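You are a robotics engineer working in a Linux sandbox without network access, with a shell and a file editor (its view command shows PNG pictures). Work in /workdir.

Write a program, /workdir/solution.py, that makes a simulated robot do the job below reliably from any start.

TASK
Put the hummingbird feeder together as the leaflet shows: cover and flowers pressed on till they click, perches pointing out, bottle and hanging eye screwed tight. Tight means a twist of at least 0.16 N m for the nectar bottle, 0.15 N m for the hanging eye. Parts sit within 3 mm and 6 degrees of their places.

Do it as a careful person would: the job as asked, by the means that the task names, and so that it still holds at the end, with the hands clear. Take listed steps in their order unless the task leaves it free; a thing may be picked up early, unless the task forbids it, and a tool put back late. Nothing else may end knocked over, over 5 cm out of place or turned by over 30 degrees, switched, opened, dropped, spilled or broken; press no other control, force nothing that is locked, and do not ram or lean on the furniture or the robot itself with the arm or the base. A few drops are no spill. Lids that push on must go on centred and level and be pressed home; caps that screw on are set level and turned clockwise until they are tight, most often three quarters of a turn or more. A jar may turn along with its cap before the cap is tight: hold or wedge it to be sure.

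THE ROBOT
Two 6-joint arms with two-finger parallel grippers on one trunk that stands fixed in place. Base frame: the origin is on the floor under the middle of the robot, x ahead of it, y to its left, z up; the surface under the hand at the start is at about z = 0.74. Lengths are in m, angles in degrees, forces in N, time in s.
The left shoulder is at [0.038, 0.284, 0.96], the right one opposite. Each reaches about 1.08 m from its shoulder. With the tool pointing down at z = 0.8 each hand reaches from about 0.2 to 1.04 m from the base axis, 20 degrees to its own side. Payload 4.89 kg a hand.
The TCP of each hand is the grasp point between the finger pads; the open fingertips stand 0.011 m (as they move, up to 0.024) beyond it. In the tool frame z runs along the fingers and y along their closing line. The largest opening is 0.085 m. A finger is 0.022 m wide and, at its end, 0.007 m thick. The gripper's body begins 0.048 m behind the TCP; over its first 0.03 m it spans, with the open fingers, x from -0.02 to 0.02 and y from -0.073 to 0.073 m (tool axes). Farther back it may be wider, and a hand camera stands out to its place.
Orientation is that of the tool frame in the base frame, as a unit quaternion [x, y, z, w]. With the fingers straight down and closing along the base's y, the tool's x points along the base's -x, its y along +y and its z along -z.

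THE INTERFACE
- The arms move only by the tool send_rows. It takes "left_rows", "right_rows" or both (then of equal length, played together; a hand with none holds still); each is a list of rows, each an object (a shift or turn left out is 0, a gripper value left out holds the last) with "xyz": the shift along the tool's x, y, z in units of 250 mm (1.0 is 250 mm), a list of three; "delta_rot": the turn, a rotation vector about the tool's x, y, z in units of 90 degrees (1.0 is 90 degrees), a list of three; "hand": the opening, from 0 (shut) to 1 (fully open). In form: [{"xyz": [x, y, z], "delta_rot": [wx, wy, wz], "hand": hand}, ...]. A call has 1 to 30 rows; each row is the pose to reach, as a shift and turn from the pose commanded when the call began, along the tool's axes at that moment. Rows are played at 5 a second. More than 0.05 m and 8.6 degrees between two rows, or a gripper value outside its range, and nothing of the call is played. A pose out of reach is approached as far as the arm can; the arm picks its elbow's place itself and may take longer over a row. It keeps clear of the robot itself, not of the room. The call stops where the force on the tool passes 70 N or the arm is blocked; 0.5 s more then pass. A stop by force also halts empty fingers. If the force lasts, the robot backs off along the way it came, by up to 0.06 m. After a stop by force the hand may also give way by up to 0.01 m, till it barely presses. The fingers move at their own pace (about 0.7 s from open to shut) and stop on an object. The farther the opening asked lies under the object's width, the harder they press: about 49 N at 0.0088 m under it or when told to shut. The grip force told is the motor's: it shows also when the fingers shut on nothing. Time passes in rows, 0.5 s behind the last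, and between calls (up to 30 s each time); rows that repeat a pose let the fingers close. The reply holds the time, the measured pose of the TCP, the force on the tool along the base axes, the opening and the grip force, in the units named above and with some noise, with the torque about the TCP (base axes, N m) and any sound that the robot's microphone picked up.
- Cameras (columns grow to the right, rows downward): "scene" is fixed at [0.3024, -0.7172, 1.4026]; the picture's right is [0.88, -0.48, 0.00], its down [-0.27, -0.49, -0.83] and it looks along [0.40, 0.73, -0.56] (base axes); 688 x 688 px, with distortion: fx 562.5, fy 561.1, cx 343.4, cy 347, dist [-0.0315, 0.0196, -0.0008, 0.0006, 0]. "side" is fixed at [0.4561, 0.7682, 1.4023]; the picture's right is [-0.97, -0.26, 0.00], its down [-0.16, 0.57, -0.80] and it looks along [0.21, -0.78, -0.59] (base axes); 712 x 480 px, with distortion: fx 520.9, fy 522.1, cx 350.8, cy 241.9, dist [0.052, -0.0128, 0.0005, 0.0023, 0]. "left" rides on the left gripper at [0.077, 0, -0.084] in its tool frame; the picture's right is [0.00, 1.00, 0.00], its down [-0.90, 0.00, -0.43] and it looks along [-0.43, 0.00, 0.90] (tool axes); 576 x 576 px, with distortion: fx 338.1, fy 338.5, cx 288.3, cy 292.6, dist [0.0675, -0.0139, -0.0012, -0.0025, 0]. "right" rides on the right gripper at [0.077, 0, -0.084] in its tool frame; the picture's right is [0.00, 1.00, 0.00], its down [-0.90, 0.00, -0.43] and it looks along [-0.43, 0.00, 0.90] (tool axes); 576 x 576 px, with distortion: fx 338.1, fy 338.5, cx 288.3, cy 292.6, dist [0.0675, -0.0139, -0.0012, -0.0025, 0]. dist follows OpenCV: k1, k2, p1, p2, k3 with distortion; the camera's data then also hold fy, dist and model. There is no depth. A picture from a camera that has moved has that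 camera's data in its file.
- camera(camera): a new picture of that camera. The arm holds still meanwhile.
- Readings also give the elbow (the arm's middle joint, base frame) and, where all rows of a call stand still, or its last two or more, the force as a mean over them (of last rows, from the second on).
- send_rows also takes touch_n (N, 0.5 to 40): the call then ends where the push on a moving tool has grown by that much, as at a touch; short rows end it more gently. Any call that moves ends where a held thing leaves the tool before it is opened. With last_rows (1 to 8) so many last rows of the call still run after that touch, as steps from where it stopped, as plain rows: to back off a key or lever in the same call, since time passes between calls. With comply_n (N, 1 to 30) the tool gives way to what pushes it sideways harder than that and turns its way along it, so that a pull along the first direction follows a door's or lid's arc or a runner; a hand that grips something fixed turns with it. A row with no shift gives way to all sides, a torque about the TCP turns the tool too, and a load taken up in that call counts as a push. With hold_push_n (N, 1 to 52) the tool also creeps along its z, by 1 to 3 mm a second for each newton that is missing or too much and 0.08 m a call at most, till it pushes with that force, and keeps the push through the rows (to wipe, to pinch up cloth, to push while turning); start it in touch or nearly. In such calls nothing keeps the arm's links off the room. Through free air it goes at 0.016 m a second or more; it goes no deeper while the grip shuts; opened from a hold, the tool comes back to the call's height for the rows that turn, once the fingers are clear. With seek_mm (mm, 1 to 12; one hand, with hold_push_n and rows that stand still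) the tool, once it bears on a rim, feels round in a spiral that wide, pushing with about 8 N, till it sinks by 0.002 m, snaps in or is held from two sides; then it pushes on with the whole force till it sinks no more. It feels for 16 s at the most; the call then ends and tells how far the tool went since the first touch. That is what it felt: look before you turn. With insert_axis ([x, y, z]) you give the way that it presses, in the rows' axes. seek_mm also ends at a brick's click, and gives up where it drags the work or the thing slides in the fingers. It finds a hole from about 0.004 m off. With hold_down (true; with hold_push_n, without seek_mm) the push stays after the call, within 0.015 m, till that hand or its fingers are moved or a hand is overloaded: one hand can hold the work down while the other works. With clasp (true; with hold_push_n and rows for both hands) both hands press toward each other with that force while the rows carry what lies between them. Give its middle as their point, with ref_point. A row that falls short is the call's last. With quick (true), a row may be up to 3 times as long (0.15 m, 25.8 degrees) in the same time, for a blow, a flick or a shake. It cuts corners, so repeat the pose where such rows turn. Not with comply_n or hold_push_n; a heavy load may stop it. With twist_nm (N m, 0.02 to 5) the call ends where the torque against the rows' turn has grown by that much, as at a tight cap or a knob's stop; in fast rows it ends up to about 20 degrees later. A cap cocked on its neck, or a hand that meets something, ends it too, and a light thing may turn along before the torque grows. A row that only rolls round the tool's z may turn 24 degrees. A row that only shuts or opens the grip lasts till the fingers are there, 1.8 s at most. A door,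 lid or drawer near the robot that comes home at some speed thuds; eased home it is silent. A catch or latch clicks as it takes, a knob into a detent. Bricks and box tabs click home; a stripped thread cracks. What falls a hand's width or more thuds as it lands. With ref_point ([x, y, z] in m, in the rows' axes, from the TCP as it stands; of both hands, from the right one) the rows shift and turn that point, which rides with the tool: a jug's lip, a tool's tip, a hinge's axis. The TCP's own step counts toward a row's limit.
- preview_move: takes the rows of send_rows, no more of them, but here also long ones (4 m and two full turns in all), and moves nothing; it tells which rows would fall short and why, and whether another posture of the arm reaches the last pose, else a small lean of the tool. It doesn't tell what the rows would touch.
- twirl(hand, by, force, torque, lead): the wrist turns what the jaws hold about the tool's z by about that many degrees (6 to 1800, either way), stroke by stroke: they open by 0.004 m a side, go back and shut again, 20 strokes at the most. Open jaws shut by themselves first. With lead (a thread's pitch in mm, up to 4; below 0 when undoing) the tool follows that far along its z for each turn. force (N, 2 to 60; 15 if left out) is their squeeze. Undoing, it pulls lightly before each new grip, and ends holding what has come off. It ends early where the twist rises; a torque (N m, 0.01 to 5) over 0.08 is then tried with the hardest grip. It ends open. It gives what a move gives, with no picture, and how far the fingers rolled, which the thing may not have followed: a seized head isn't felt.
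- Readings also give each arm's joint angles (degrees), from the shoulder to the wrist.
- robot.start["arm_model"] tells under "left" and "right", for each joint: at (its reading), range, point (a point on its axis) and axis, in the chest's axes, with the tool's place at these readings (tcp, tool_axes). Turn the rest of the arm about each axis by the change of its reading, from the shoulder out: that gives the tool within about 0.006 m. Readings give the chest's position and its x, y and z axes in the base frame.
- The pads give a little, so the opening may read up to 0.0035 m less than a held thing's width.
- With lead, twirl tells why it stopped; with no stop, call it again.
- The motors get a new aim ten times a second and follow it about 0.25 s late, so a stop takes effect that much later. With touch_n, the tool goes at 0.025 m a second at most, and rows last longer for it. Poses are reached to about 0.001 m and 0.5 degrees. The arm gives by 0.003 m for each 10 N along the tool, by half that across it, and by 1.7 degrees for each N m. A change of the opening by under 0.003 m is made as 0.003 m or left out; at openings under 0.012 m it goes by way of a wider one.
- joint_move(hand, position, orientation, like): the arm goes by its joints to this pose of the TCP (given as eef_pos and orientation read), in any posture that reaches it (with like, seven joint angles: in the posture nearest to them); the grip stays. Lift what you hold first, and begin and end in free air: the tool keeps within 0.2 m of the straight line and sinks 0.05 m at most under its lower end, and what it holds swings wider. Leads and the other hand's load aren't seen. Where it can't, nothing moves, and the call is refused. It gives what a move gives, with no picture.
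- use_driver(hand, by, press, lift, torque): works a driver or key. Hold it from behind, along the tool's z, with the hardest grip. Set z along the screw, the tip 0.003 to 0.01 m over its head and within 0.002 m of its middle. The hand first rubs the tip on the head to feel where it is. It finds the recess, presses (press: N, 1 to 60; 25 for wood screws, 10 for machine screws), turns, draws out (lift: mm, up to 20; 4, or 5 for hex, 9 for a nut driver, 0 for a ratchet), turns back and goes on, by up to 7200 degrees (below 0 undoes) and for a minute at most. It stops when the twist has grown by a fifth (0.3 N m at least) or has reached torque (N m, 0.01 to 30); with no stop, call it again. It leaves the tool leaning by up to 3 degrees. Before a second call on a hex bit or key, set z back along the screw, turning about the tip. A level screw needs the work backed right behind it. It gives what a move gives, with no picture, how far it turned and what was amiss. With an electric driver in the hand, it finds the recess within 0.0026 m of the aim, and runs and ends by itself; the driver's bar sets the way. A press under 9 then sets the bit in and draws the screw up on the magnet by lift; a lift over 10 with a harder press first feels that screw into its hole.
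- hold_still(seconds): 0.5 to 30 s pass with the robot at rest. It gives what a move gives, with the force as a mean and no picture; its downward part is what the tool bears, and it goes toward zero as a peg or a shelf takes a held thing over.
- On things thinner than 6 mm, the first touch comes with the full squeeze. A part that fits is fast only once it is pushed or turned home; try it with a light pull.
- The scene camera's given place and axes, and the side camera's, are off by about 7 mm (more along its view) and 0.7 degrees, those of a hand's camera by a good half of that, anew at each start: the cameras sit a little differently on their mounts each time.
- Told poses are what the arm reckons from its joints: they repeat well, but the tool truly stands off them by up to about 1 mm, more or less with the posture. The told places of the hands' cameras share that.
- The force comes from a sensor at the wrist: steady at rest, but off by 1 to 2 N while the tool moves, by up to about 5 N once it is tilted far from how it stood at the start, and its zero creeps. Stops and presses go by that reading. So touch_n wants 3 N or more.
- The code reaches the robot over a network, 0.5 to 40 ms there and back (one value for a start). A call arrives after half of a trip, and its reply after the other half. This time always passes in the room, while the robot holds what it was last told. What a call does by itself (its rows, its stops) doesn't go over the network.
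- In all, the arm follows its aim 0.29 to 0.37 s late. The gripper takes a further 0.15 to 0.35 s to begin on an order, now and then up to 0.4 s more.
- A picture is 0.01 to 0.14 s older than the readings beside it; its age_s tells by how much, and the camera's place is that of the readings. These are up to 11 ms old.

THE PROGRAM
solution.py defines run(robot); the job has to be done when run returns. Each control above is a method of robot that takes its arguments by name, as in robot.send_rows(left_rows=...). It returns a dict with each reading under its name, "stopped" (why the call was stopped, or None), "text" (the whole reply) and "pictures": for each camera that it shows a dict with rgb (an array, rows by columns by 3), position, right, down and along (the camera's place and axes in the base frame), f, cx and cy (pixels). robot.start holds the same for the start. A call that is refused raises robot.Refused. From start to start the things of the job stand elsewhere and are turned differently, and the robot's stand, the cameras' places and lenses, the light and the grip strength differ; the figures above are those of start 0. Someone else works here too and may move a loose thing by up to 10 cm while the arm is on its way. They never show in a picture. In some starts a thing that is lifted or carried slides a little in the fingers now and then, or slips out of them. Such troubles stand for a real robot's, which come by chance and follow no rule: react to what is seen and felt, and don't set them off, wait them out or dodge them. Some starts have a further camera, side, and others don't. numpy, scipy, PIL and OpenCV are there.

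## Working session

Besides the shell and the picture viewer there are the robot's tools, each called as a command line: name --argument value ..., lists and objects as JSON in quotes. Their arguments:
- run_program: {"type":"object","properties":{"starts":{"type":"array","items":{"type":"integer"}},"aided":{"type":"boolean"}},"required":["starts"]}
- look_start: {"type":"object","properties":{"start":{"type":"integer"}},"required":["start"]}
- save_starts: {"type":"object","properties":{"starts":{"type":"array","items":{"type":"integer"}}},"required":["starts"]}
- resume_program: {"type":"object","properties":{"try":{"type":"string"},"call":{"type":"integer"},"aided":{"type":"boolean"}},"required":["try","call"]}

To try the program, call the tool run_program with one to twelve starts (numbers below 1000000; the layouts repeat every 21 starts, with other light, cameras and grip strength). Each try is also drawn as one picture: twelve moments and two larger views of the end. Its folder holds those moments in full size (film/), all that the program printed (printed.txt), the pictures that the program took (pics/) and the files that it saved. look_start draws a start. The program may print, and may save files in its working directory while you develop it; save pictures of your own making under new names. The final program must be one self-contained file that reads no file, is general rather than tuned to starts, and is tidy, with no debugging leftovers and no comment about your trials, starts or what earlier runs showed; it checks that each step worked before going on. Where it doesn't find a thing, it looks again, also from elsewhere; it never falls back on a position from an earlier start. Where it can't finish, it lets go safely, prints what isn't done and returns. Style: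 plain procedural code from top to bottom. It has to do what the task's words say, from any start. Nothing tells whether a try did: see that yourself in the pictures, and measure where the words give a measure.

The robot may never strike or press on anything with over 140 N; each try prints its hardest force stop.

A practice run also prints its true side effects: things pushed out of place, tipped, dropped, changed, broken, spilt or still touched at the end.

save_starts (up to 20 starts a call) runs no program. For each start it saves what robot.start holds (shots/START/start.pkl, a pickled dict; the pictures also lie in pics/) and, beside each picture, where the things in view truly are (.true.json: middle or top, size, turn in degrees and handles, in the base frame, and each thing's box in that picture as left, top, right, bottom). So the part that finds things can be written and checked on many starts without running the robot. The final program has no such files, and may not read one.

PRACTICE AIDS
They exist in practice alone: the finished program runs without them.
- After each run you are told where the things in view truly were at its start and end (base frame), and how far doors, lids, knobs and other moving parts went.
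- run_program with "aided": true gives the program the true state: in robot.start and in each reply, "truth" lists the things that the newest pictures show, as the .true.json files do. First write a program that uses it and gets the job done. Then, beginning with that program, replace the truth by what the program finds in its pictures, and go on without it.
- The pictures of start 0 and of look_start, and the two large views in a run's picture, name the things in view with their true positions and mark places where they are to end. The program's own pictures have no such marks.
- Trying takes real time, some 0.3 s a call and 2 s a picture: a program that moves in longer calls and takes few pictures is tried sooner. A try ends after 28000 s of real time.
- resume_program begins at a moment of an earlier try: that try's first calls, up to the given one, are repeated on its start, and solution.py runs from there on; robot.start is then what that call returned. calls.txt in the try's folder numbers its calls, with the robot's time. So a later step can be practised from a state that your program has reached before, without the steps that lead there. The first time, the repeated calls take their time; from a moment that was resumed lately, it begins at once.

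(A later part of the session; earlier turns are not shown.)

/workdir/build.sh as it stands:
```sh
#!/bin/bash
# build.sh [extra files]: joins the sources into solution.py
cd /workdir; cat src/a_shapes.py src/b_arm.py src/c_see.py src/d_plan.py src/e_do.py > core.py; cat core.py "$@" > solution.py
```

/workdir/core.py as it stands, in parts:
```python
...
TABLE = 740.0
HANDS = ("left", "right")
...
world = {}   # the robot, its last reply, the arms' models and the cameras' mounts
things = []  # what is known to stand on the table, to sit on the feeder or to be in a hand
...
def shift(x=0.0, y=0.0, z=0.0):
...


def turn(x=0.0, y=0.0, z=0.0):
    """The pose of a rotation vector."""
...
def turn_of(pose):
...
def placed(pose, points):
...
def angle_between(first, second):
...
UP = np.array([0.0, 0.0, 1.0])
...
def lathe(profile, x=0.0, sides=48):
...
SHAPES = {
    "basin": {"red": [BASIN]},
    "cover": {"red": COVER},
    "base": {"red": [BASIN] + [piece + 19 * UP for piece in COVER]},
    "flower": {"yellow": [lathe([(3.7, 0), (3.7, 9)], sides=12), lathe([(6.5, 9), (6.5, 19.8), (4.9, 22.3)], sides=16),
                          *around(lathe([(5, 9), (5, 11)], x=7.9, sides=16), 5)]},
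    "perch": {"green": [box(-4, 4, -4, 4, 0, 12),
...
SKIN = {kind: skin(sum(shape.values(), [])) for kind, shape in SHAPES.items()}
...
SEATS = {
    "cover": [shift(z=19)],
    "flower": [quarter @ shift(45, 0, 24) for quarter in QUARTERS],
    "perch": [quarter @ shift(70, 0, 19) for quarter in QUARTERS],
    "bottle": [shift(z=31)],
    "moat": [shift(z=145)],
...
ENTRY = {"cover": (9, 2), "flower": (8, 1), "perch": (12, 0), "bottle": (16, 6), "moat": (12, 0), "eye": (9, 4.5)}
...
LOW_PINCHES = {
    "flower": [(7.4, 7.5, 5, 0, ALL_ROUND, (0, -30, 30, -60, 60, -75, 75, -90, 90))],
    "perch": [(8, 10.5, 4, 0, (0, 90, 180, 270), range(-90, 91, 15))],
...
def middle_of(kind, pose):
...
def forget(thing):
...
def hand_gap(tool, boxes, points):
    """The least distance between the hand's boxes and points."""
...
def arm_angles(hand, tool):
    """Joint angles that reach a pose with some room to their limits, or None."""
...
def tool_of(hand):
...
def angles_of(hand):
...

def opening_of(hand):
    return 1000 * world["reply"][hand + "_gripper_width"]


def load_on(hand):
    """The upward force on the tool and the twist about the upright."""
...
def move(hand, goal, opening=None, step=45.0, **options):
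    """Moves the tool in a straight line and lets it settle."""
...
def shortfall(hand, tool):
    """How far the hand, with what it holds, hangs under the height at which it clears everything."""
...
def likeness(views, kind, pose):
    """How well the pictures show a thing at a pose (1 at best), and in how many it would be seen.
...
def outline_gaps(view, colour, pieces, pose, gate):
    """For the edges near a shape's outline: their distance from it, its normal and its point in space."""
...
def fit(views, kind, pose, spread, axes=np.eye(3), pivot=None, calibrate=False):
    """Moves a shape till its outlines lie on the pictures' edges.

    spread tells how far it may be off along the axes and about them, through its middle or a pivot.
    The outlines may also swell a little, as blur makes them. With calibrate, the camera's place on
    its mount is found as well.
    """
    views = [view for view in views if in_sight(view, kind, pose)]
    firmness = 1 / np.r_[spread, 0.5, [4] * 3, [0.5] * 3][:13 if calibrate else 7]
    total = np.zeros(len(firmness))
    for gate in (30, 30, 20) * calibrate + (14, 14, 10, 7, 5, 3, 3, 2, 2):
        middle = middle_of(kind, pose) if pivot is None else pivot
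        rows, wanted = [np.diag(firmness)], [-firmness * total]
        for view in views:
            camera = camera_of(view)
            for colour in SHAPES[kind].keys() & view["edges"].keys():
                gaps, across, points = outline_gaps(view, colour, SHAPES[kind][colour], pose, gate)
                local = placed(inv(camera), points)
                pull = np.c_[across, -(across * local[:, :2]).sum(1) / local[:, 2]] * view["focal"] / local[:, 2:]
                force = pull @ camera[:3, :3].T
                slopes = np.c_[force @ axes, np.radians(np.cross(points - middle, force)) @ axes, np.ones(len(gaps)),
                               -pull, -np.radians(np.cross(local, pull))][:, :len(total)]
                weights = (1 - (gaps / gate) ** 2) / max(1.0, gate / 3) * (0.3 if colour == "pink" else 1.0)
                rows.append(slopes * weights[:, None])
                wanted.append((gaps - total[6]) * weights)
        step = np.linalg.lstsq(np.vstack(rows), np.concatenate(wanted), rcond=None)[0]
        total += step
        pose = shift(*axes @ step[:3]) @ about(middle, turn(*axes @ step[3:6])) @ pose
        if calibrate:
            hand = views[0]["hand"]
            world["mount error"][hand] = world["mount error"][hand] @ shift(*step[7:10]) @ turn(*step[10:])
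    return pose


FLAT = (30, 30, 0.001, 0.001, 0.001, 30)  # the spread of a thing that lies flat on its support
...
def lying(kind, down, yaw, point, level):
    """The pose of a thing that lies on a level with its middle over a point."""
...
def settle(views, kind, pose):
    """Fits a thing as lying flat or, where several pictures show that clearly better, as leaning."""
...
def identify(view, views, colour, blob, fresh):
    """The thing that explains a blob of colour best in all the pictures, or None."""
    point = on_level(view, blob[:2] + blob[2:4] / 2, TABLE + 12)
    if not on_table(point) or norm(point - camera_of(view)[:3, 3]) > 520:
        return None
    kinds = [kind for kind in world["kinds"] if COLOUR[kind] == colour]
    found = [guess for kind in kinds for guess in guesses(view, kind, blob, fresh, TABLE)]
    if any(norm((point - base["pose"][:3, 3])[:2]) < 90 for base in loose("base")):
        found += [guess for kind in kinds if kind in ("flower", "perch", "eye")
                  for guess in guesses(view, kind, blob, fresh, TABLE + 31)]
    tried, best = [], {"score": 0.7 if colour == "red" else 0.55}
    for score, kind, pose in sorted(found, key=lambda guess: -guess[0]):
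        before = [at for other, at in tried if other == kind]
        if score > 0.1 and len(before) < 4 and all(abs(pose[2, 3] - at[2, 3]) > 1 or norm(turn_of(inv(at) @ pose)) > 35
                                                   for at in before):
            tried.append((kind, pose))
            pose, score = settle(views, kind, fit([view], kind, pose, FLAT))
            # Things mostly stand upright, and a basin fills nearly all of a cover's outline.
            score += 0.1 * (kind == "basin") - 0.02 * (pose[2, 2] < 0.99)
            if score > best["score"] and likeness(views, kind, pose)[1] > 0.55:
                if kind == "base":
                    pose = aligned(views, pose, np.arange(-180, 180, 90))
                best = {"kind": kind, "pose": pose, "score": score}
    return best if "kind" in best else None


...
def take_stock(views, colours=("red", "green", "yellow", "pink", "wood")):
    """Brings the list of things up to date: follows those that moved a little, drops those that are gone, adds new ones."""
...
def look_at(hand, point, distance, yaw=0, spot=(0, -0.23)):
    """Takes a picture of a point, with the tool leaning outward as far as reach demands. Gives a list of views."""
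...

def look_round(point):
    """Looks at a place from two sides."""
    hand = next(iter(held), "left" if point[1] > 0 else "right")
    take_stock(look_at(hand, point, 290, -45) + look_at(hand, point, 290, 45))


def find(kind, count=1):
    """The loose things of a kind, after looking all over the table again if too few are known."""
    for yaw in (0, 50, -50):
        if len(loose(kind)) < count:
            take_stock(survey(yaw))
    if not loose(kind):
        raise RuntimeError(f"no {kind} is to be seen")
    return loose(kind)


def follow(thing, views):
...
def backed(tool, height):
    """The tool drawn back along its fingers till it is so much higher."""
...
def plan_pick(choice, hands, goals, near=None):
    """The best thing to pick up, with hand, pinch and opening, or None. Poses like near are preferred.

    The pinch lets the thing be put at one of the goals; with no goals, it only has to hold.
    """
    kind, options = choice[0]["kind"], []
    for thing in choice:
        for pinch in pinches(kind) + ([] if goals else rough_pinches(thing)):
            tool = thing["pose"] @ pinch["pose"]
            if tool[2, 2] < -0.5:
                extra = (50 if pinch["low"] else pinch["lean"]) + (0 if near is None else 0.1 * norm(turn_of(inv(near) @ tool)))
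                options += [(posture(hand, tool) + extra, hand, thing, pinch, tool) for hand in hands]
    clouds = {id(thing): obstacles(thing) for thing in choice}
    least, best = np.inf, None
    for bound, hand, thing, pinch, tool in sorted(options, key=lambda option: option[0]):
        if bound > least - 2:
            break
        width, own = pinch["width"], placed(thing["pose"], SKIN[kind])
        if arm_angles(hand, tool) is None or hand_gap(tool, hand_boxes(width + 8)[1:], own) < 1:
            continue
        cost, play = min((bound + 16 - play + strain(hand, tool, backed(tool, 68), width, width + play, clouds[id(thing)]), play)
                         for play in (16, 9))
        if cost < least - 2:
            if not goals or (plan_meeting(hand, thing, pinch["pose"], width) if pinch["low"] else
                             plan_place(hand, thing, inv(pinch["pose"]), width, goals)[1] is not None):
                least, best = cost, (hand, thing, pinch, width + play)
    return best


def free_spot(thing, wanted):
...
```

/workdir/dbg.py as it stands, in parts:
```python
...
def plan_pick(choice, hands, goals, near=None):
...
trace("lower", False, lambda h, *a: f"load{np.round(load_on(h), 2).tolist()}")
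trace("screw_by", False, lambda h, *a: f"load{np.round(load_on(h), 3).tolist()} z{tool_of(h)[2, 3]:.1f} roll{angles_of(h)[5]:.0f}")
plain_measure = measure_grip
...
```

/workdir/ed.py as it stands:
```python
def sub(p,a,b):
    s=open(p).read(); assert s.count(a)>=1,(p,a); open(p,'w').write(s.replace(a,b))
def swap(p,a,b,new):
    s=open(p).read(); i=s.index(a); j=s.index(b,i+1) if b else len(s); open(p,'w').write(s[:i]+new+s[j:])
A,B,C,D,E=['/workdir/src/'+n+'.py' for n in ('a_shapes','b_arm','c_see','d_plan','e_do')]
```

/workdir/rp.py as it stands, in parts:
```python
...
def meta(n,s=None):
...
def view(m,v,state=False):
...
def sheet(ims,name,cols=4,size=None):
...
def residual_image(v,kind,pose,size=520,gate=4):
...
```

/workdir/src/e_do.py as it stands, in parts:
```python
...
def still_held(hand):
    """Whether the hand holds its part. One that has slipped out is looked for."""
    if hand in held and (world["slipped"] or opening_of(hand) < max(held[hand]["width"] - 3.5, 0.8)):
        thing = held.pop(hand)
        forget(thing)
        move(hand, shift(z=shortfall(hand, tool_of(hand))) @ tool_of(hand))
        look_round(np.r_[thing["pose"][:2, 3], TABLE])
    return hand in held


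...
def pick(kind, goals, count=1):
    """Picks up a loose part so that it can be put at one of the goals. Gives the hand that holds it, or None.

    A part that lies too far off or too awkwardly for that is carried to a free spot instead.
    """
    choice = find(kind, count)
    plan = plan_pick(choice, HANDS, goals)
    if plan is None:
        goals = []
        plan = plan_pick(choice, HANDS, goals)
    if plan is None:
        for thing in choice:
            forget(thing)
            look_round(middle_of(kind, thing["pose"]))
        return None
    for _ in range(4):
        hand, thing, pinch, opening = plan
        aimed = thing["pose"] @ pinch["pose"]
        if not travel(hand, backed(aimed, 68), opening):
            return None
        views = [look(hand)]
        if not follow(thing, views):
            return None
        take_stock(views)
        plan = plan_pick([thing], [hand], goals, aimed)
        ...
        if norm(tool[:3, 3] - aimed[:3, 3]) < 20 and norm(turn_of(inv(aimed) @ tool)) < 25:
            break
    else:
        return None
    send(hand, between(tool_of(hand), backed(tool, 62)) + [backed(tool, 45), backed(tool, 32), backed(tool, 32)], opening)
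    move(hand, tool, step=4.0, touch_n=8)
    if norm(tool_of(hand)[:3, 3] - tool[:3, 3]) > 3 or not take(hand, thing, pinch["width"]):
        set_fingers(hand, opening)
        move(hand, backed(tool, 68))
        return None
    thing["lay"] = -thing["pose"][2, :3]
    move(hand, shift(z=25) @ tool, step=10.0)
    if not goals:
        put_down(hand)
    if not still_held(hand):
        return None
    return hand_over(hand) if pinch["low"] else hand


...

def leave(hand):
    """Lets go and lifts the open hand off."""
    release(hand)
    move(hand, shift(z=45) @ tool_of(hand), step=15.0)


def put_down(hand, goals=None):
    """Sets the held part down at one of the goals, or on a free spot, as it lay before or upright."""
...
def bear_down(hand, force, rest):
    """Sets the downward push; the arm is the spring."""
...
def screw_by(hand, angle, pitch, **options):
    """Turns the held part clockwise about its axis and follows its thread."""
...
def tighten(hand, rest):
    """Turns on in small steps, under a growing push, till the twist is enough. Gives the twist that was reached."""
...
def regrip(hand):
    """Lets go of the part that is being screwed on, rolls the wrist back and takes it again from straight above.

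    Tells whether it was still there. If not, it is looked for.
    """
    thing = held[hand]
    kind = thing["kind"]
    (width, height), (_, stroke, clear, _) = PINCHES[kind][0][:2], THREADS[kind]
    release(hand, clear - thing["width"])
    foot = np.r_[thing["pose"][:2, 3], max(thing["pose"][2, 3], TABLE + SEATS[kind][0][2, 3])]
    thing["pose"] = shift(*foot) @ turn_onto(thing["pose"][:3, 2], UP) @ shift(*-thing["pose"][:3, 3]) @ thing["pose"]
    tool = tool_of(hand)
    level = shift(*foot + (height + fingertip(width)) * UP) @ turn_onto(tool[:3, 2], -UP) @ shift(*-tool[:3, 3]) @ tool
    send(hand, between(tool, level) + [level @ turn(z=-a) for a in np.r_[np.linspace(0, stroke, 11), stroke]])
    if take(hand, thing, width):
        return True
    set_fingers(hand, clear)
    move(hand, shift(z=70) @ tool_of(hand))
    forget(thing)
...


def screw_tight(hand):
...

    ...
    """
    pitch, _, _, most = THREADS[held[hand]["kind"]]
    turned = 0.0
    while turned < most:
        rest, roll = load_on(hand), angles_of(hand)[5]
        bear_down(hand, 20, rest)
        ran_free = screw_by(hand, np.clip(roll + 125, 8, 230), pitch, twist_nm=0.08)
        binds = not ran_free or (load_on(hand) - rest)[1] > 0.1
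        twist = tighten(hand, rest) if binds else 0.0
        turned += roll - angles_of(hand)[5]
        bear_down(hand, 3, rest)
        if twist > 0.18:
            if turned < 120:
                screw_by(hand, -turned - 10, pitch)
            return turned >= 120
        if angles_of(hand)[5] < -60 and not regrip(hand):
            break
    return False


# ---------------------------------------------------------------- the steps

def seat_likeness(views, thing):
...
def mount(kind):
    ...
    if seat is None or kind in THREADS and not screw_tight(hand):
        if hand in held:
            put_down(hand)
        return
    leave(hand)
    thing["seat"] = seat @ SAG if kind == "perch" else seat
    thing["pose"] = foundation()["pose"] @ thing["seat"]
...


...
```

```bash
cd /workdir; ./lg.sh 27 7 536 700 | grep -v -e 'follow <base.*True' -e MOUNT -e '/pick' -e plan_pick| head -40 | cut -c1-150; cat > q.py <<'E'
from rp import *
m=meta(27,7); ims=[]
for c in (502,504,507,515,522,529,536,543):
    c=min((v['n'] for v in m['views']),key=lambda k:abs(k-c))
    v=view(m,c,True)
    t=min([t for t in things if t['kind']=='flower'] or [{'pose':lying('flower',(-0.87,0,0.5),0,(580,-2),TABLE)}],key=lambda t:norm(t['pose'][:2,3]-(580,0)))
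    p=fit([v],'flower',t['pose'],FLAT)
    ims.append(residual_image(v,'flower',p,440,4))
    print(c,[(x['centre'],x['size'],x['tilt'],x['yaw']) for x in v['truth'] if 'feeding' in x['name'] and x['tilt']>50], np.ptp(placed(p,SKIN['flower']),axis=0).round(1), ((placed(p,SKIN['flower']).min(0)+placed(p,SKIN['flower']).max(0))/2).round(1), middle_of('flower',p).round(1))
sheet(ims,'a',4)
E
python q.py
```

```text
[536|942s] follow <flower [581.9 5.4 750.6] z[0.84, 0.22, -0.5]> -> True like[0.86, 1.0] err[0.9 -0.6 0.6] tilt119
[539|948s] take right <flower [581.9 5.4 750.6] z[0.84, 0.22, -0.5]> 7.40 -> False opening 16.8
[543|953s] follow <flower [581.9 6.6 750.6] z[0.84, 0.2, -0.5]> -> True like[0.84, 1.0] err[0.9 -0.4 0.6] tilt120
[546|959s] take right <flower [581.9 6.6 750.6] z[0.84, 0.2, -0.5]> 7.40 -> False opening 0.0
[550|964s] forget <flower [581.9 6.6 750.6] z[0.84, 0.2, -0.5]> -> None 
[550|964s] look_round [581.9 6.6 750.6]
[555|977s] forget <perch [708.3 357.3 754.]> -> None 
[555|977s] forget <perch [654.1 211.1 754.]> -> None 
[555|977s] forget <perch [719.3 123.9 754.]> -> None 
[555|977s] add <flower [590.8 8.8 750.6] z[0.61, -0.61, -0.5]> -> True 0.77 err[-1.2 -0.2 0.6] tilt119
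[555|977s] follow <flower [581.9 6.6 750.6] z[0.84, 0.2, -0.5]> -> False like[0.1, 1.0] err[-10.1 -2.4 0.6] tilt119
[557|983s] follow <flower [590.4 8.4 750.6] z[0.51, -0.7, -0.5]> -> True like[0.84, 1.0] err[-1.6 -0.6 0.6] tilt119
[560|989s] take left <flower [590.4 8.4 750.6] z[0.51, -0.7, -0.5]> 7.40 -> True opening 7.9
[561|991s] hand_over left
[566|999s] measure_grip flower moved [1. 1.2 -1.4] [1.3 0.4 -3.2] [0.63, 0.99] err[0.9 3.6 -1.9] tilt61
[569|1004s] take right <flower [585.9 15.6 883.1] z[0.04, -0.87, 0.49]> 12.80 -> True opening 12.7
[572|1008s] measure_grip flower moved [-0.1 2.6 -2.] [-0.6 0.1 2.4] [0.73, 0.56] err[1.1 2.7 2.] tilt62
[572|1008s] /hand_over -> right 
[575|1015s] measure_grip flower moved [0.1 -0.4 0.9] [0. 0.6 0.] [0.7, 0.65] err[-0.2 3.2 0.1] tilt2
[577|1016s] !! stopped in row 16 (right hand): the force on the tool changed by as much as was asked; the commanded pose now lies on the row's line, a
[577|1020s] lower right [585.9 -229. 764.] 15 1.20 -> 0.65 load[0.0, 0.03]
[577|1020s] /insert -> [45. 0. 24.] 
[582|1029s] /press_home -> True 
[588|1047s] follow <flower [1006.5 15.7 751.1]> -> True like[0.89, 1.0] err[-1.5 0.7 0.1]
[588|1047s] forget <bottle holder [959.1 -115.2 753.]> -> None 
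[591|1055s] take left <flower [1006.5 15.7 751.1]> 12.80 -> True opening 12.7
[594|1062s] measure_grip flower moved [-3. 0.1 6.6] [0.1 2.1 -0.1] [0.84, 0.57] err[0.5 -0.3 -7.2] tilt1
[596|1068s] lower left [523.4 -214.1 764.] 15 1.20 -> -0.39 load[-0.7, -0.05]
[596|1068s] /insert -> [-0. -45. 24.] 
[601|1077s] !! None ['heard: snap']
[602|1079s] /press_home -> True 
[607|1094s] follow <perch [652.6 210. 754.]> -> True like[0.83, 1.0] err[1.6 -0. -0.]
[607|1094s] forget <perch [716.9 122.7 754.]> -> None 
[610|1100s] take right <perch [652.6 210. 754.]> 12 -> True opening 12.0
[613|1105s] measure_grip perch moved [-0.1 -0.6 -0.1] [0. -0.5 0.7] [0.89, 0.68] err[0.5 0.4 0.1]
[615|1111s] lower right [624.1 -157.4 759.] 19 1.20 -> -0.31 load[1.3, 0.02]
[615|1111s] /insert -> [0. 70. 19.] 
[621|1120s] follow <perch [718.4 124.4 754.]> -> True like[0.89, 1.0] err[1.4 0.4 -0.]
[624|1126s] take right <perch [718.4 124.4 754.]> 12 -> True opening 12.0
[627|1130s] measure_grip perch moved [-0.1 -0.3 -0.6] [-0. -1. 0.8] [0.88, 0.66] err[0.3 0.5 0.6]
502 [([0.58, -0.003, 0.75], [0.025, 0.024, 0.022], 119, -82.0)] [24.9 24.5 22.3] [ 540.5 -149.4  775.2] [ 540.2 -150.7  775.2]
504 [([0.58, -0.003, 0.75], [0.025, 0.024, 0.022], 119, -82.0)] [24.9 24.6 22.3] [ 541.1 -150.1  775.2] [ 540.9 -151.4  775.2]
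507 [([0.58, -0.003, 0.75], [0.025, 0.024, 0.022], 119, -82.0)] [23.5 25.  22.2] [579.6  -2.9 751.1] [579.6  -2.9 750.6]
515 [([0.58, -0.001, 0.75], [0.025, 0.024, 0.022], 120, -82.0)] [23.5 25.  22.2] [581.1  -1.4 751.1] [581.2  -1.4 750.6]
522 [([0.58, 0.001, 0.75], [0.025, 0.024, 0.022], 120, -81.0)] [23.5 25.  22.2] [581.    0.8 751.1] [581.1   0.8 750.6]
529 [([0.581, 0.004, 0.75], [0.025, 0.024, 0.022], 119, -81.0)] [23.5 25.  22.2] [581.7   3.8 751.1] [581.8   3.9 750.6]
536 [([0.581, 0.006, 0.75], [0.025, 0.024, 0.022], 119, -74.0)] [23.4 24.7 22.2] [581.8   5.4 751.1] [581.9   5.4 750.6]
543 [([0.581, 0.007, 0.75], [0.025, 0.024, 0.022], 120, -74.0)] [23.4 24.7 22.2] [581.8   6.5 751.1] [581.9   6.6 750.6]
```

View /workdir/v/a.png

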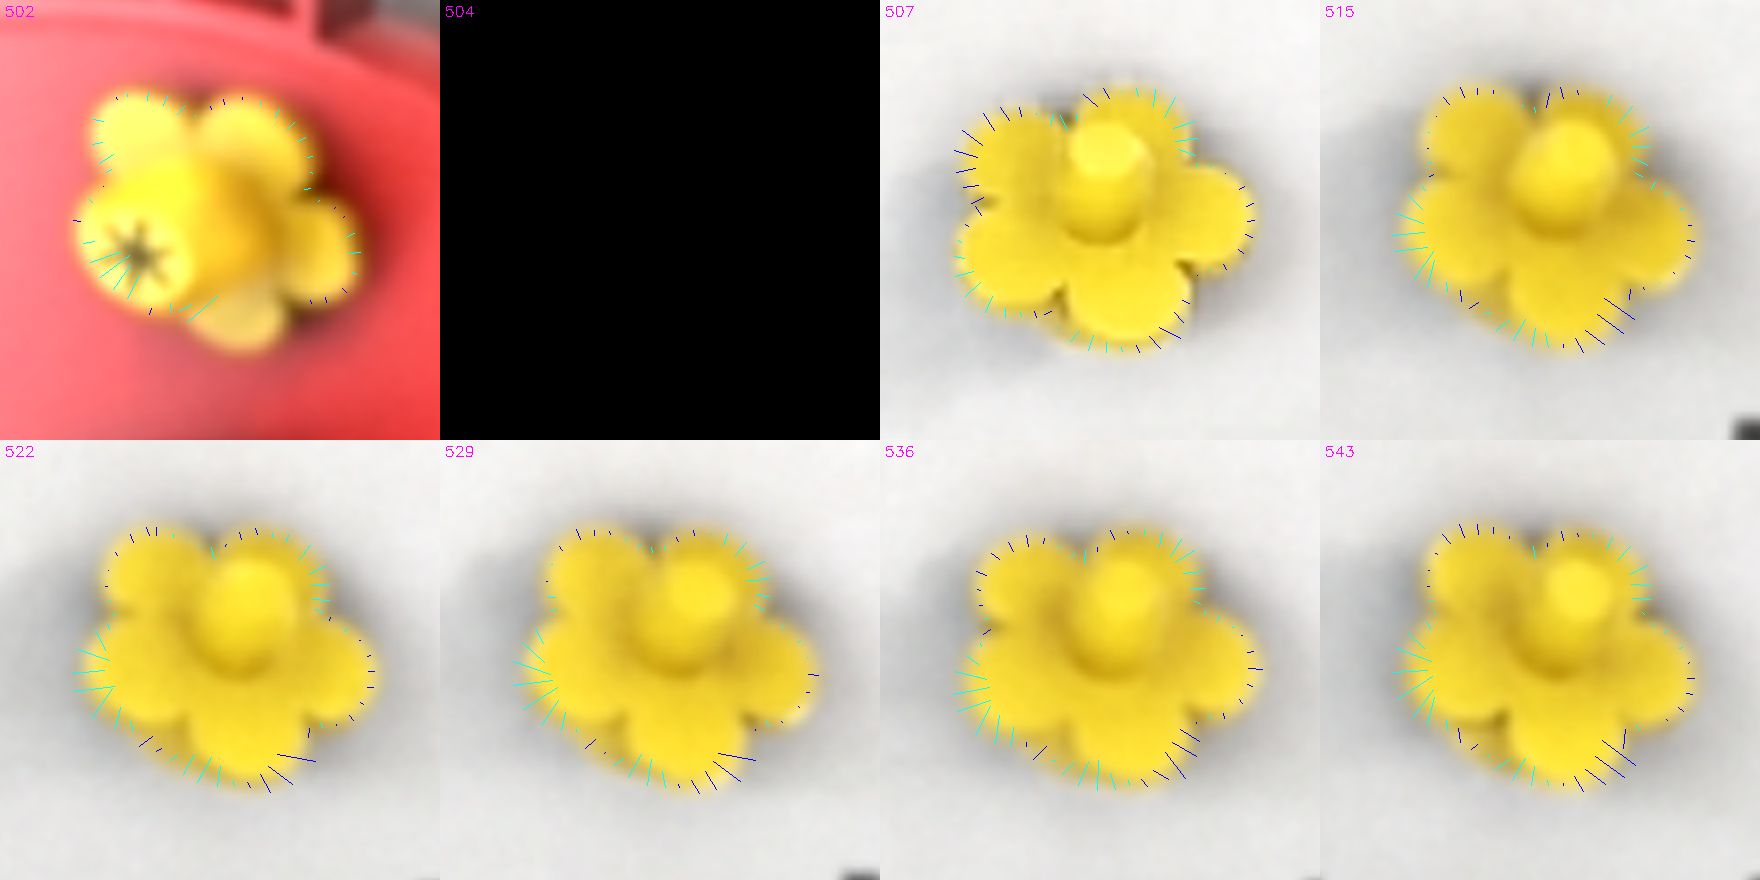

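```bash
cd /workdir; cat > q.py <<'E'
from rp import *
np.set_printoptions(precision=2,suppress=True,linewidth=200)
ims=[]
for s,cs,at in ((7,(507,515,522,536,543),(581,2)),(7,(553,555,557),(591,8)),(3,(133,135,137),(816,-110))):
  m=meta(27,s)
  for c in cs:
    c=min((v['n'] for v in m['views']),key=lambda k:abs(k-c))
    v=view(m,c,True); things.clear()
    t=min([x for x in v['truth'] if 'feeding' in x['name']],key=lambda x:norm(np.array(x['centre'][:2])*1000-at))
    down=(-0.87,0,0.5) if t['tilt']>90 else (-0.66,0,-0.75)
    res=[]
    for yaw in range(0,360,20):
      for roll in (0,24,48):
        p=lying('flower',down,yaw,np.array(t['centre'])*1000,TABLE); p=p@turn(z=roll)
        if likeness([v],'flower',p)[0]<.55: continue
        for k in range(2):
            h=p[:3,2]*(1,1,0); h/=norm(h)
            p=fit([v],'flower',p,(30,30,.001,30,.001,30),np.c_[h,np.cross(UP,h),UP])
        g=outline_gaps(v,'yellow',SHAPES['flower']['yellow'],p,5)[0]
        d=-p[2,:3]
        res.append((round(float(g.std()),2),round(np.degrees(np.arctan2(p[1,2],p[0,2]))),round(np.degrees(np.arctan2(d[1],d[0]))%72),round(float(likeness([v],'flower',p)[0]),2),p))
    res.sort(key=lambda r:r[0]); print(s,c,t['tilt'],t['yaw'],[r[:4] for r in res[:5]])
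    ims.append(residual_image(v,'flower',res[0][4],400,4))
m=meta(27,6)
for c in (196,197):
    c=[x['n'] for x in m['views'] if x['n']>=c][0]; v=view(m,c,True); t=[t for t in things if 'grip' in t][0]; ims.append(residual_image(v,'flower',t['pose'],400,4))
sheet(ims,'a',5)
E
python q.py
```

```text
7 507 119 -82.0 [(0.26, -11, 53, 0.92), (0.27, -11, 53, 0.92), (0.27, -11, 53, 0.92), (0.28, -12, 54, 0.93), (0.28, -11, 53, 0.93)]
7 515 120 -82.0 [(0.29, -12, 54, 0.91), (0.3, -12, 54, 0.91), (0.31, -12, 54, 0.9), (0.31, -12, 54, 0.9), (0.32, -12, 54, 0.91)]
7 522 120 -81.0 [(0.23, -11, 54, 0.92), (0.24, -11, 54, 0.92), (0.24, -11, 55, 0.9), (0.24, -11, 54, 0.92), (0.25, -11, 54, 0.92)]
7 536 119 -74.0 [(0.26, -5, 54, 0.91), (0.26, -5, 54, 0.91), (0.26, -5, 54, 0.91), (0.27, -4, 54, 0.92), (0.27, -5, 55, 0.9)]
7 543 120 -74.0 [(0.23, -5, 54, 0.91), (0.23, -5, 54, 0.91), (0.26, -5, 55, 0.91), (0.27, -5, 54, 0.91), (0.27, -5, 55, 0.91)]
7 553 119 -126.0 [(0.43, -37, 20, 0.83), (0.45, -38, 20, 0.84), (0.48, -38, 20, 0.84), (0.49, -38, 21, 0.84), (0.54, -38, 21, 0.85)]
7 555 119 -126.0 [(0.66, -35, 18, 0.81), (0.7, -35, 17, 0.81), (0.7, -35, 17, 0.81), (0.73, -35, 15, 0.81), (0.73, -33, 12, 0.82)]
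7 557 119 -126.0 [(0.26, -36, 18, 0.92), (0.26, -36, 18, 0.92), (0.26, -36, 18, 0.92), (0.26, -36, 18, 0.92), (0.26, -36, 18, 0.92)]
3 133 42 150.0 [(0.3, 174, 20, 0.79), (0.3, 174, 20, 0.79), (0.3, 174, 19, 0.8), (0.31, 174, 21, 0.79), (0.31, 174, 19, 0.8)]
3 135 42 150.0 [(0.41, 175, 20, 0.84), (0.41, 175, 19, 0.84), (0.42, 175, 20, 0.84), (0.42, 175, 20, 0.84), (0.46, 174, 19, 0.85)]
3 137 42 150.0 [(0.27, 169, 15, 0.83), (0.27, 169, 15, 0.83), (0.27, 169, 15, 0.83), (0.28, 171, 17, 0.83), (0.28, 167, 13, 0.83)]
```

View /workdir/v/a.png

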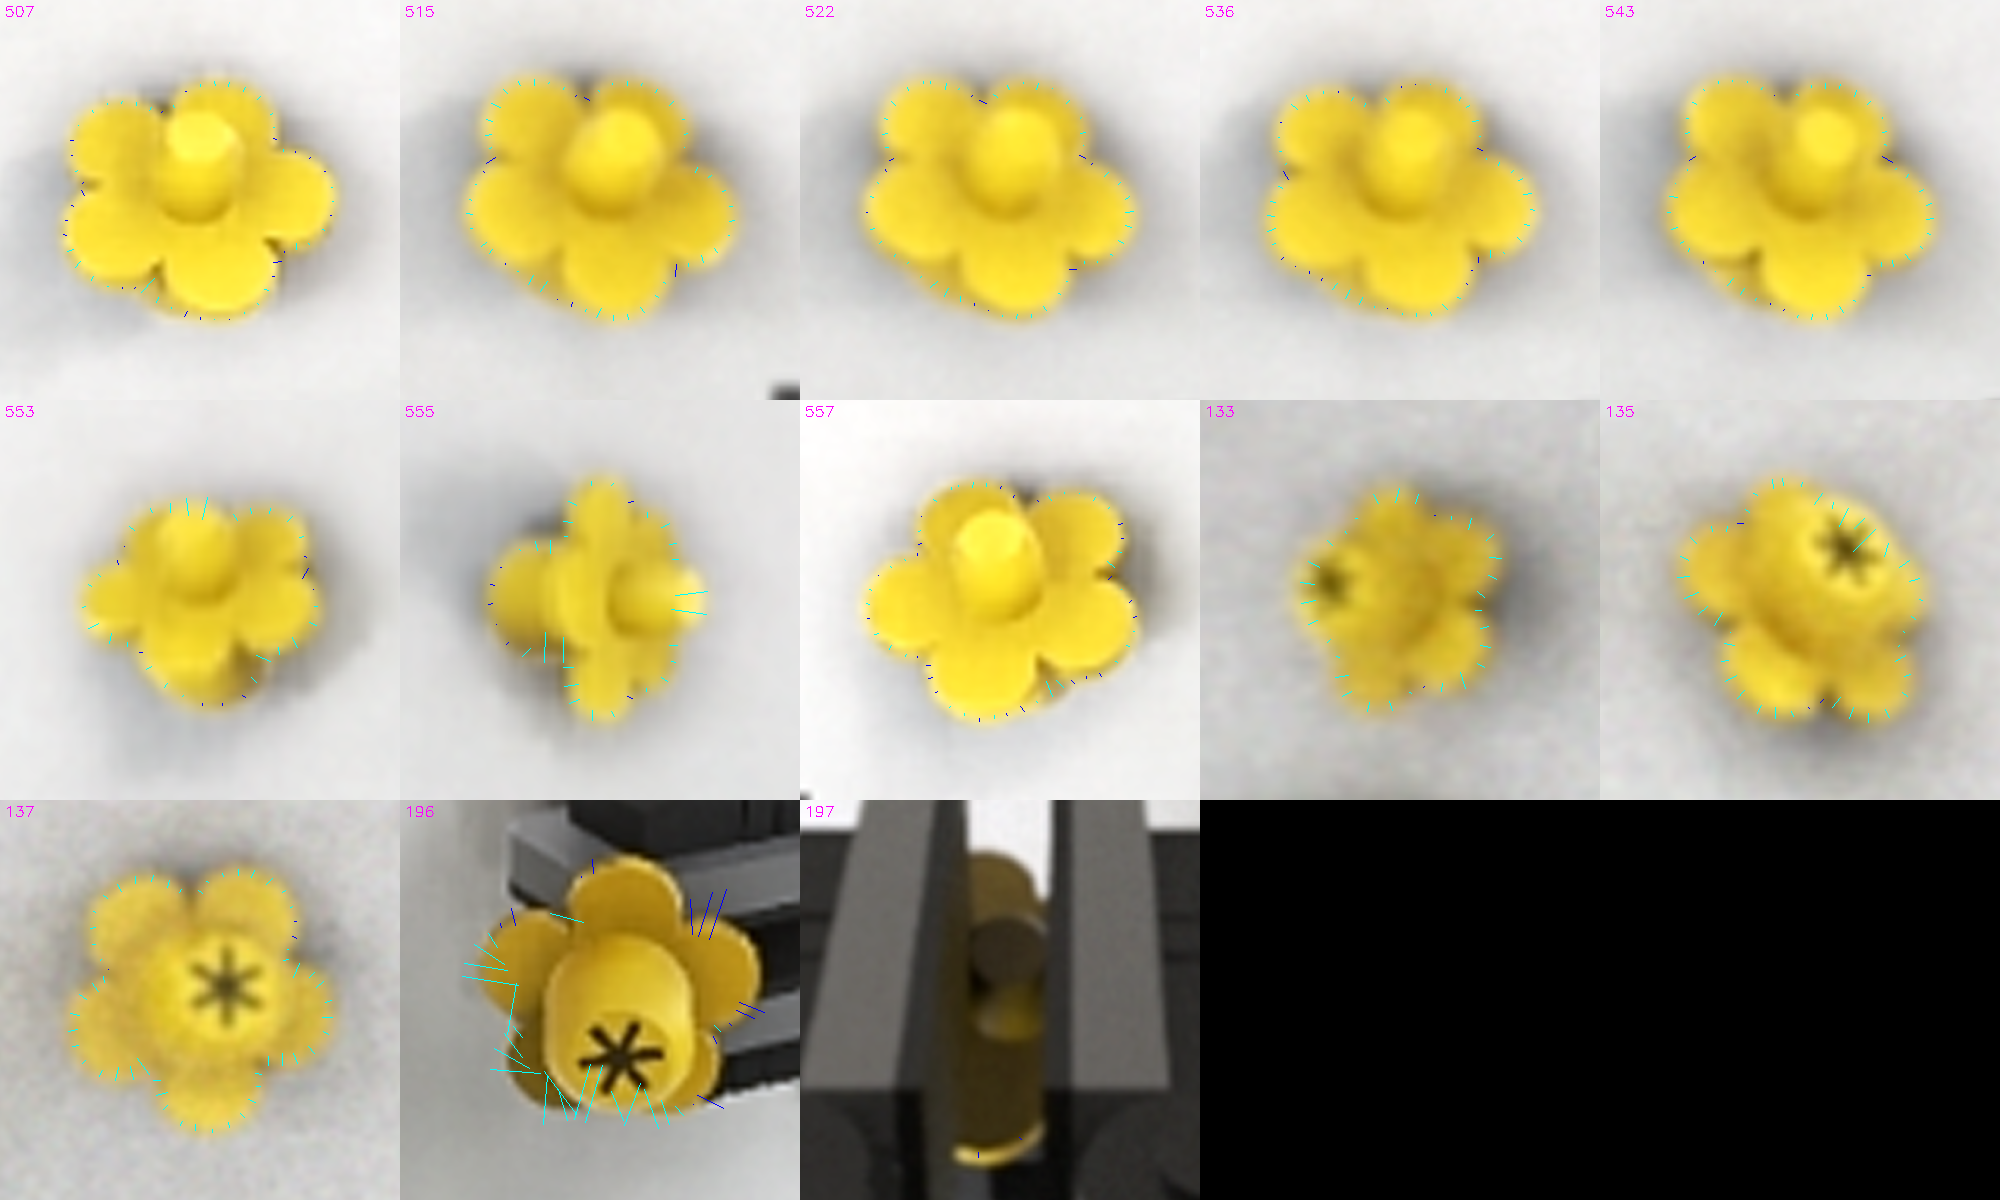

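```bash
cd /workdir; cat > q.py <<'E'
from ed import *
sub(A,'lathe([(3.7, 0), (3.7, 9)], sides=12), lathe([(6.5, 9), (6.5, 19.8), (4.9, 22.3)], sides=16),\n                          *around',
 'lathe([(2.4, 0), (3.7, 3), (3.7, 9)], sides=12),\n                          lathe([(6.5, 9), (6.5, 19.8), (4.9, 22.3)], sides=16),\n                          *around')
sub(A,'"flower": [(7.4, 7.5, 5, 0,','"flower": [(7.4, 7.2, 5, 0,')
# spin of a flower about its stem
sub(C,'''    spread tells how far it may be off along the axes and about them, through its middle or a pivot.
    The outlines may also swell a little, as blur makes them. With calibrate, the camera's place on
    its mount is found as well.
''','''    spread tells how far it may be off along the axes and about them, through its middle or a pivot.
    The outlines may also swell a little, as blur makes them, and a flower may spin on its stem.
    With calibrate, the camera's place on its mount is found as well.
''')
sub(C,'''np.r_[spread, 0.5, [4] * 3, [0.5] * 3][:13 if calibrate else 7]''','''np.r_[spread, 0.5, 30 if kind == "flower" else 0.001, [4] * 3, [0.5] * 3][:14 if calibrate else 8]''')
sub(C,'''                slopes = np.c_[force @ axes, np.radians(np.cross(points - middle, force)) @ axes, np.ones(len(gaps)),
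                               -pull, -np.radians(np.cross(local, pull))][:, :len(total)]
''','''                slopes = np.c_[force @ axes, np.radians(np.cross(points - middle, force)) @ axes, np.ones(len(gaps)),
                               np.radians(np.cross(points - pose[:3, 3], force)) @ pose[:3, 2],
                               -pull, -np.radians(np.cross(local, pull))][:, :len(total)]
''')
sub(C,'''turn(*axes @ step[3:6])) @ pose
''','''turn(*axes @ step[3:6])) @ pose @ turn(z=step[7])
''')
sub(C,'shift(*step[7:10]) @ turn(*step[10:])','shift(*step[8:11]) @ turn(*step[11:])')
swap(C,'    tried, best = [], {"score"','            pose, score = settle(views, kind, fit([view]','''    tried, best = [], {"score": 0.7 if colour == "red" else 0.55}
    found.sort(key=lambda guess: -guess[0])
    for score, kind, pose in found:
        before = [at for other, at in tried if other == kind]
        alike = [at for at in before if norm(pose[2] - at[2]) < 0.1]
        if score > max(0.1, found[0][0] - 0.4) and (
                not alike or len(before) < 4 and all(norm(turn_of(inv(at) @ pose)) > 35 for at in alike)):
            tried.append((kind, pose))
''')
sub(C,'- 0.02 * (pose[2, 2] < 0.99)','- 0.03 * (pose[2, 2] < 0.999)')
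swap(D,'def look_round(point):','def find(','''def look_round(point):
    """Looks at a place from three sides."""
    hand = next(iter(held), "left" if point[1] > 0 else "right")
    known, spot = list(things), (0, -0.23 if held else 0)
    take_stock([view for yaw in (-100, 0, 100) for view in look_at(hand, point, 250, yaw, spot)])
    for thing in things:
        thing["studied"] |= all(thing is not other for other in known)


def look_again(thing):
    """Drops what is known of a thing and looks for it where it was."""
    forget(thing)
    look_round(np.r_[middle_of(thing["kind"], thing["pose"])[:2], TABLE + 10])


''')
sub(C,'best = {"kind": kind, "pose": pose, "score": score}','best = {"kind": kind, "pose": pose, "score": score, "studied": False}')
sub(D,'''    forget(thing)
    look_round(middle_of(thing["kind"], thing["pose"]))
    return False''','''    look_again(thing)
    return False''')
sub(D,'''    least, best = np.inf, None
    for bound, hand,''','''    least, best, failed = np.inf, None, []
    for bound, hand,''')
sub(D,'''        if arm_angles(hand, tool) is None or hand_gap(''','''        if failed.count((hand, pinch["lean"])) > 1 or arm_angles(hand, tool) is None:
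            continue
        if hand_gap(''')
sub(D,'''                least, best = cost, (hand, thing, pinch, width + play)
''','''                least, best = cost, (hand, thing, pinch, width + play)
            elif pinch["low"]:
                failed.append((hand, pinch["lean"]))
''')
sub(B,'''def opening_of(hand):''','''def roll_of(hand):
    """The angle of the wrist's last joint, counted about the tool's z for either arm."""
    model = world["arms"][hand]
    return angles_of(hand)[5] * np.sign(model["axis"][5] @ model["tool"][:3, 2])


def opening_of(hand):''')
sub(E,'''        forget(thing)
        move(hand, shift(z=shortfall(hand, tool_of(hand))) @ tool_of(hand))
        look_round(np.r_[thing["pose"][:2, 3], TABLE])
''','''        move(hand, shift(z=shortfall(hand, tool_of(hand))) @ tool_of(hand))
        look_again(thing)
''')
swap(E,'    choice = find(kind, count)','    for _ in range(4):\n        hand, thing, pinch, opening = plan','''    for thing in find(kind, count):
        if kind in ("flower", "perch") and thing["pose"][2, 2] < 0.999 and not thing["studied"]:
            look_again(thing)
    choice = find(kind)
    plan = plan_pick(choice, HANDS, goals)
    if plan is None:
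        goals = []
        plan = plan_pick(choice, HANDS, goals)
    if plan is None:
        for thing in choice:
            look_again(thing)
        return None
''')
sub(E,'''        move(hand, backed(tool, 68))
        return None
''','''        move(hand, backed(tool, 68))
        look_again(thing)
        return None
''')
sub(E,'''        leave(hand)
        thing["pose"] = goal
''','''        leave(hand)
        thing["pose"], thing["studied"] = goal, False
''')
sub(E,'''    foot = np.r_[thing["pose"][:2, 3], max(thing["pose"][2, 3], TABLE + SEATS[kind][0][2, 3])]
''','''    foot = np.r_[thing["pose"][:2, 3], TABLE + SEATS[kind][0][2, 3] + ENTRY[kind][1]]
''')
sub(E,'''    forget(thing)
    look_round(np.r_[foot[:2], TABLE])
''','''    look_again(thing)
''')
swap(E,'    turned = 0.0\n    while turned < most:','# ---------------------------------------------------------------- the steps','''    turned = 0.0
    while turned < most:
        rest, roll = load_on(hand), roll_of(hand)
        bear_down(hand, 20, rest)
        ran_free = screw_by(hand, np.clip(125 - roll, 8, 230), pitch, twist_nm=0.08)
        binds = not ran_free or (load_on(hand) - rest)[1] > 0.1
        twist = tighten(hand, rest) if binds else 0.0
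        stroke = roll_of(hand) - roll
        turned += stroke
        bear_down(hand, 0, rest)
        if twist > 0.18:
            if turned < 120:
                screw_by(hand, -turned - 10, pitch)
            return turned >= 120
        if stroke < 4 or roll_of(hand) > 60 and not regrip(hand):
            break
    return False


''')
sub(E,'''        if hand in held:
            put_down(hand)
        return
''','''        if hand in held:
            put_down(hand)
            look_again(thing)
        return
''')
sub(E,'''        forget(thing)
        look_round(np.r_[thing["pose"][:2, 3], TABLE])
    elif''','''        look_again(thing)
    elif''')
s=open('dbg.py').read().replace("roll{angles_of(h)[5]:.0f}","roll{roll_of(h):.0f}"); open('dbg.py','w').write(s)
E
python q.py; ./build.sh dbg.py; cat > v4.py <<'E'
import sys,time
from rp import *
np.set_printoptions(precision=1,suppress=True)
N={'nectar basin': 'basin', 'feeder cover': 'cover', 'feeding flower': 'flower', 'perch': 'perch', 'nectar bottle': 'bottle','ant moat': 'moat', 'hanging eye': 'eye', 'flower holder': 'flower holder', 'bottle holder': 'bottle holder'}
for a in sys.argv[1:]:
    r,s=map(int,a.split(':')); m=meta(r,s)
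    k=[i for i,v in enumerate(m['views']) if 'calibrate' not in v['stack'] and i>8][0]
    world['mount error']=copy.deepcopy(m['views'][k]['error'])
    vs=[view(m,v) for v in m['views'][:8]]; things.clear()
    t=time.process_time(); take_stock(vs); t=time.process_time()-t
    tru={tuple(x['centre']):x for v in vs for x in v['truth'] or [] if x['name'] in N}
    out=[]
    for th in things:
        mm=middle_of(th['kind'],th['pose']); o=min(tru.values(),key=lambda o:norm(np.array(o['centre'])*1000-mm))
        tilt=angle_between(th['pose'][:3,2],UP); e=mm-np.array(o['centre'])*1000
        if N[o['name']]!=th['kind'] or abs(tilt-o['tilt'])>5 or norm(e)>4: out.append((th['kind'],mm,round(tilt),o['name'],o['tilt'],e,round(th['score'],2)))
    print(a,f'{t:.0f}s',len(things),len(tru),out)
E
(python v4.py 27:0 27:3 27:4 27:5 > /tmp/a0 & python v4.py 27:6 27:7 26:1 26:2 > /tmp/a1; wait; cat /tmp/a0 /tmp/a1)
```

```text
27:0 4s 15 15 []
27:3 4s 15 15 []
27:4 5s 15 15 []
27:5 5s 15 15 []
27:6 4s 15 15 []
27:7 4s 15 15 [('flower', array([ 602.2, -399.2,  750.5]), 41, 'feeding flower', 0, array([ 1.2, -0.2, -0.5]), np.float64(0.78))]
26:1 4s 15 15 []
26:2 5s 15 15 []
```

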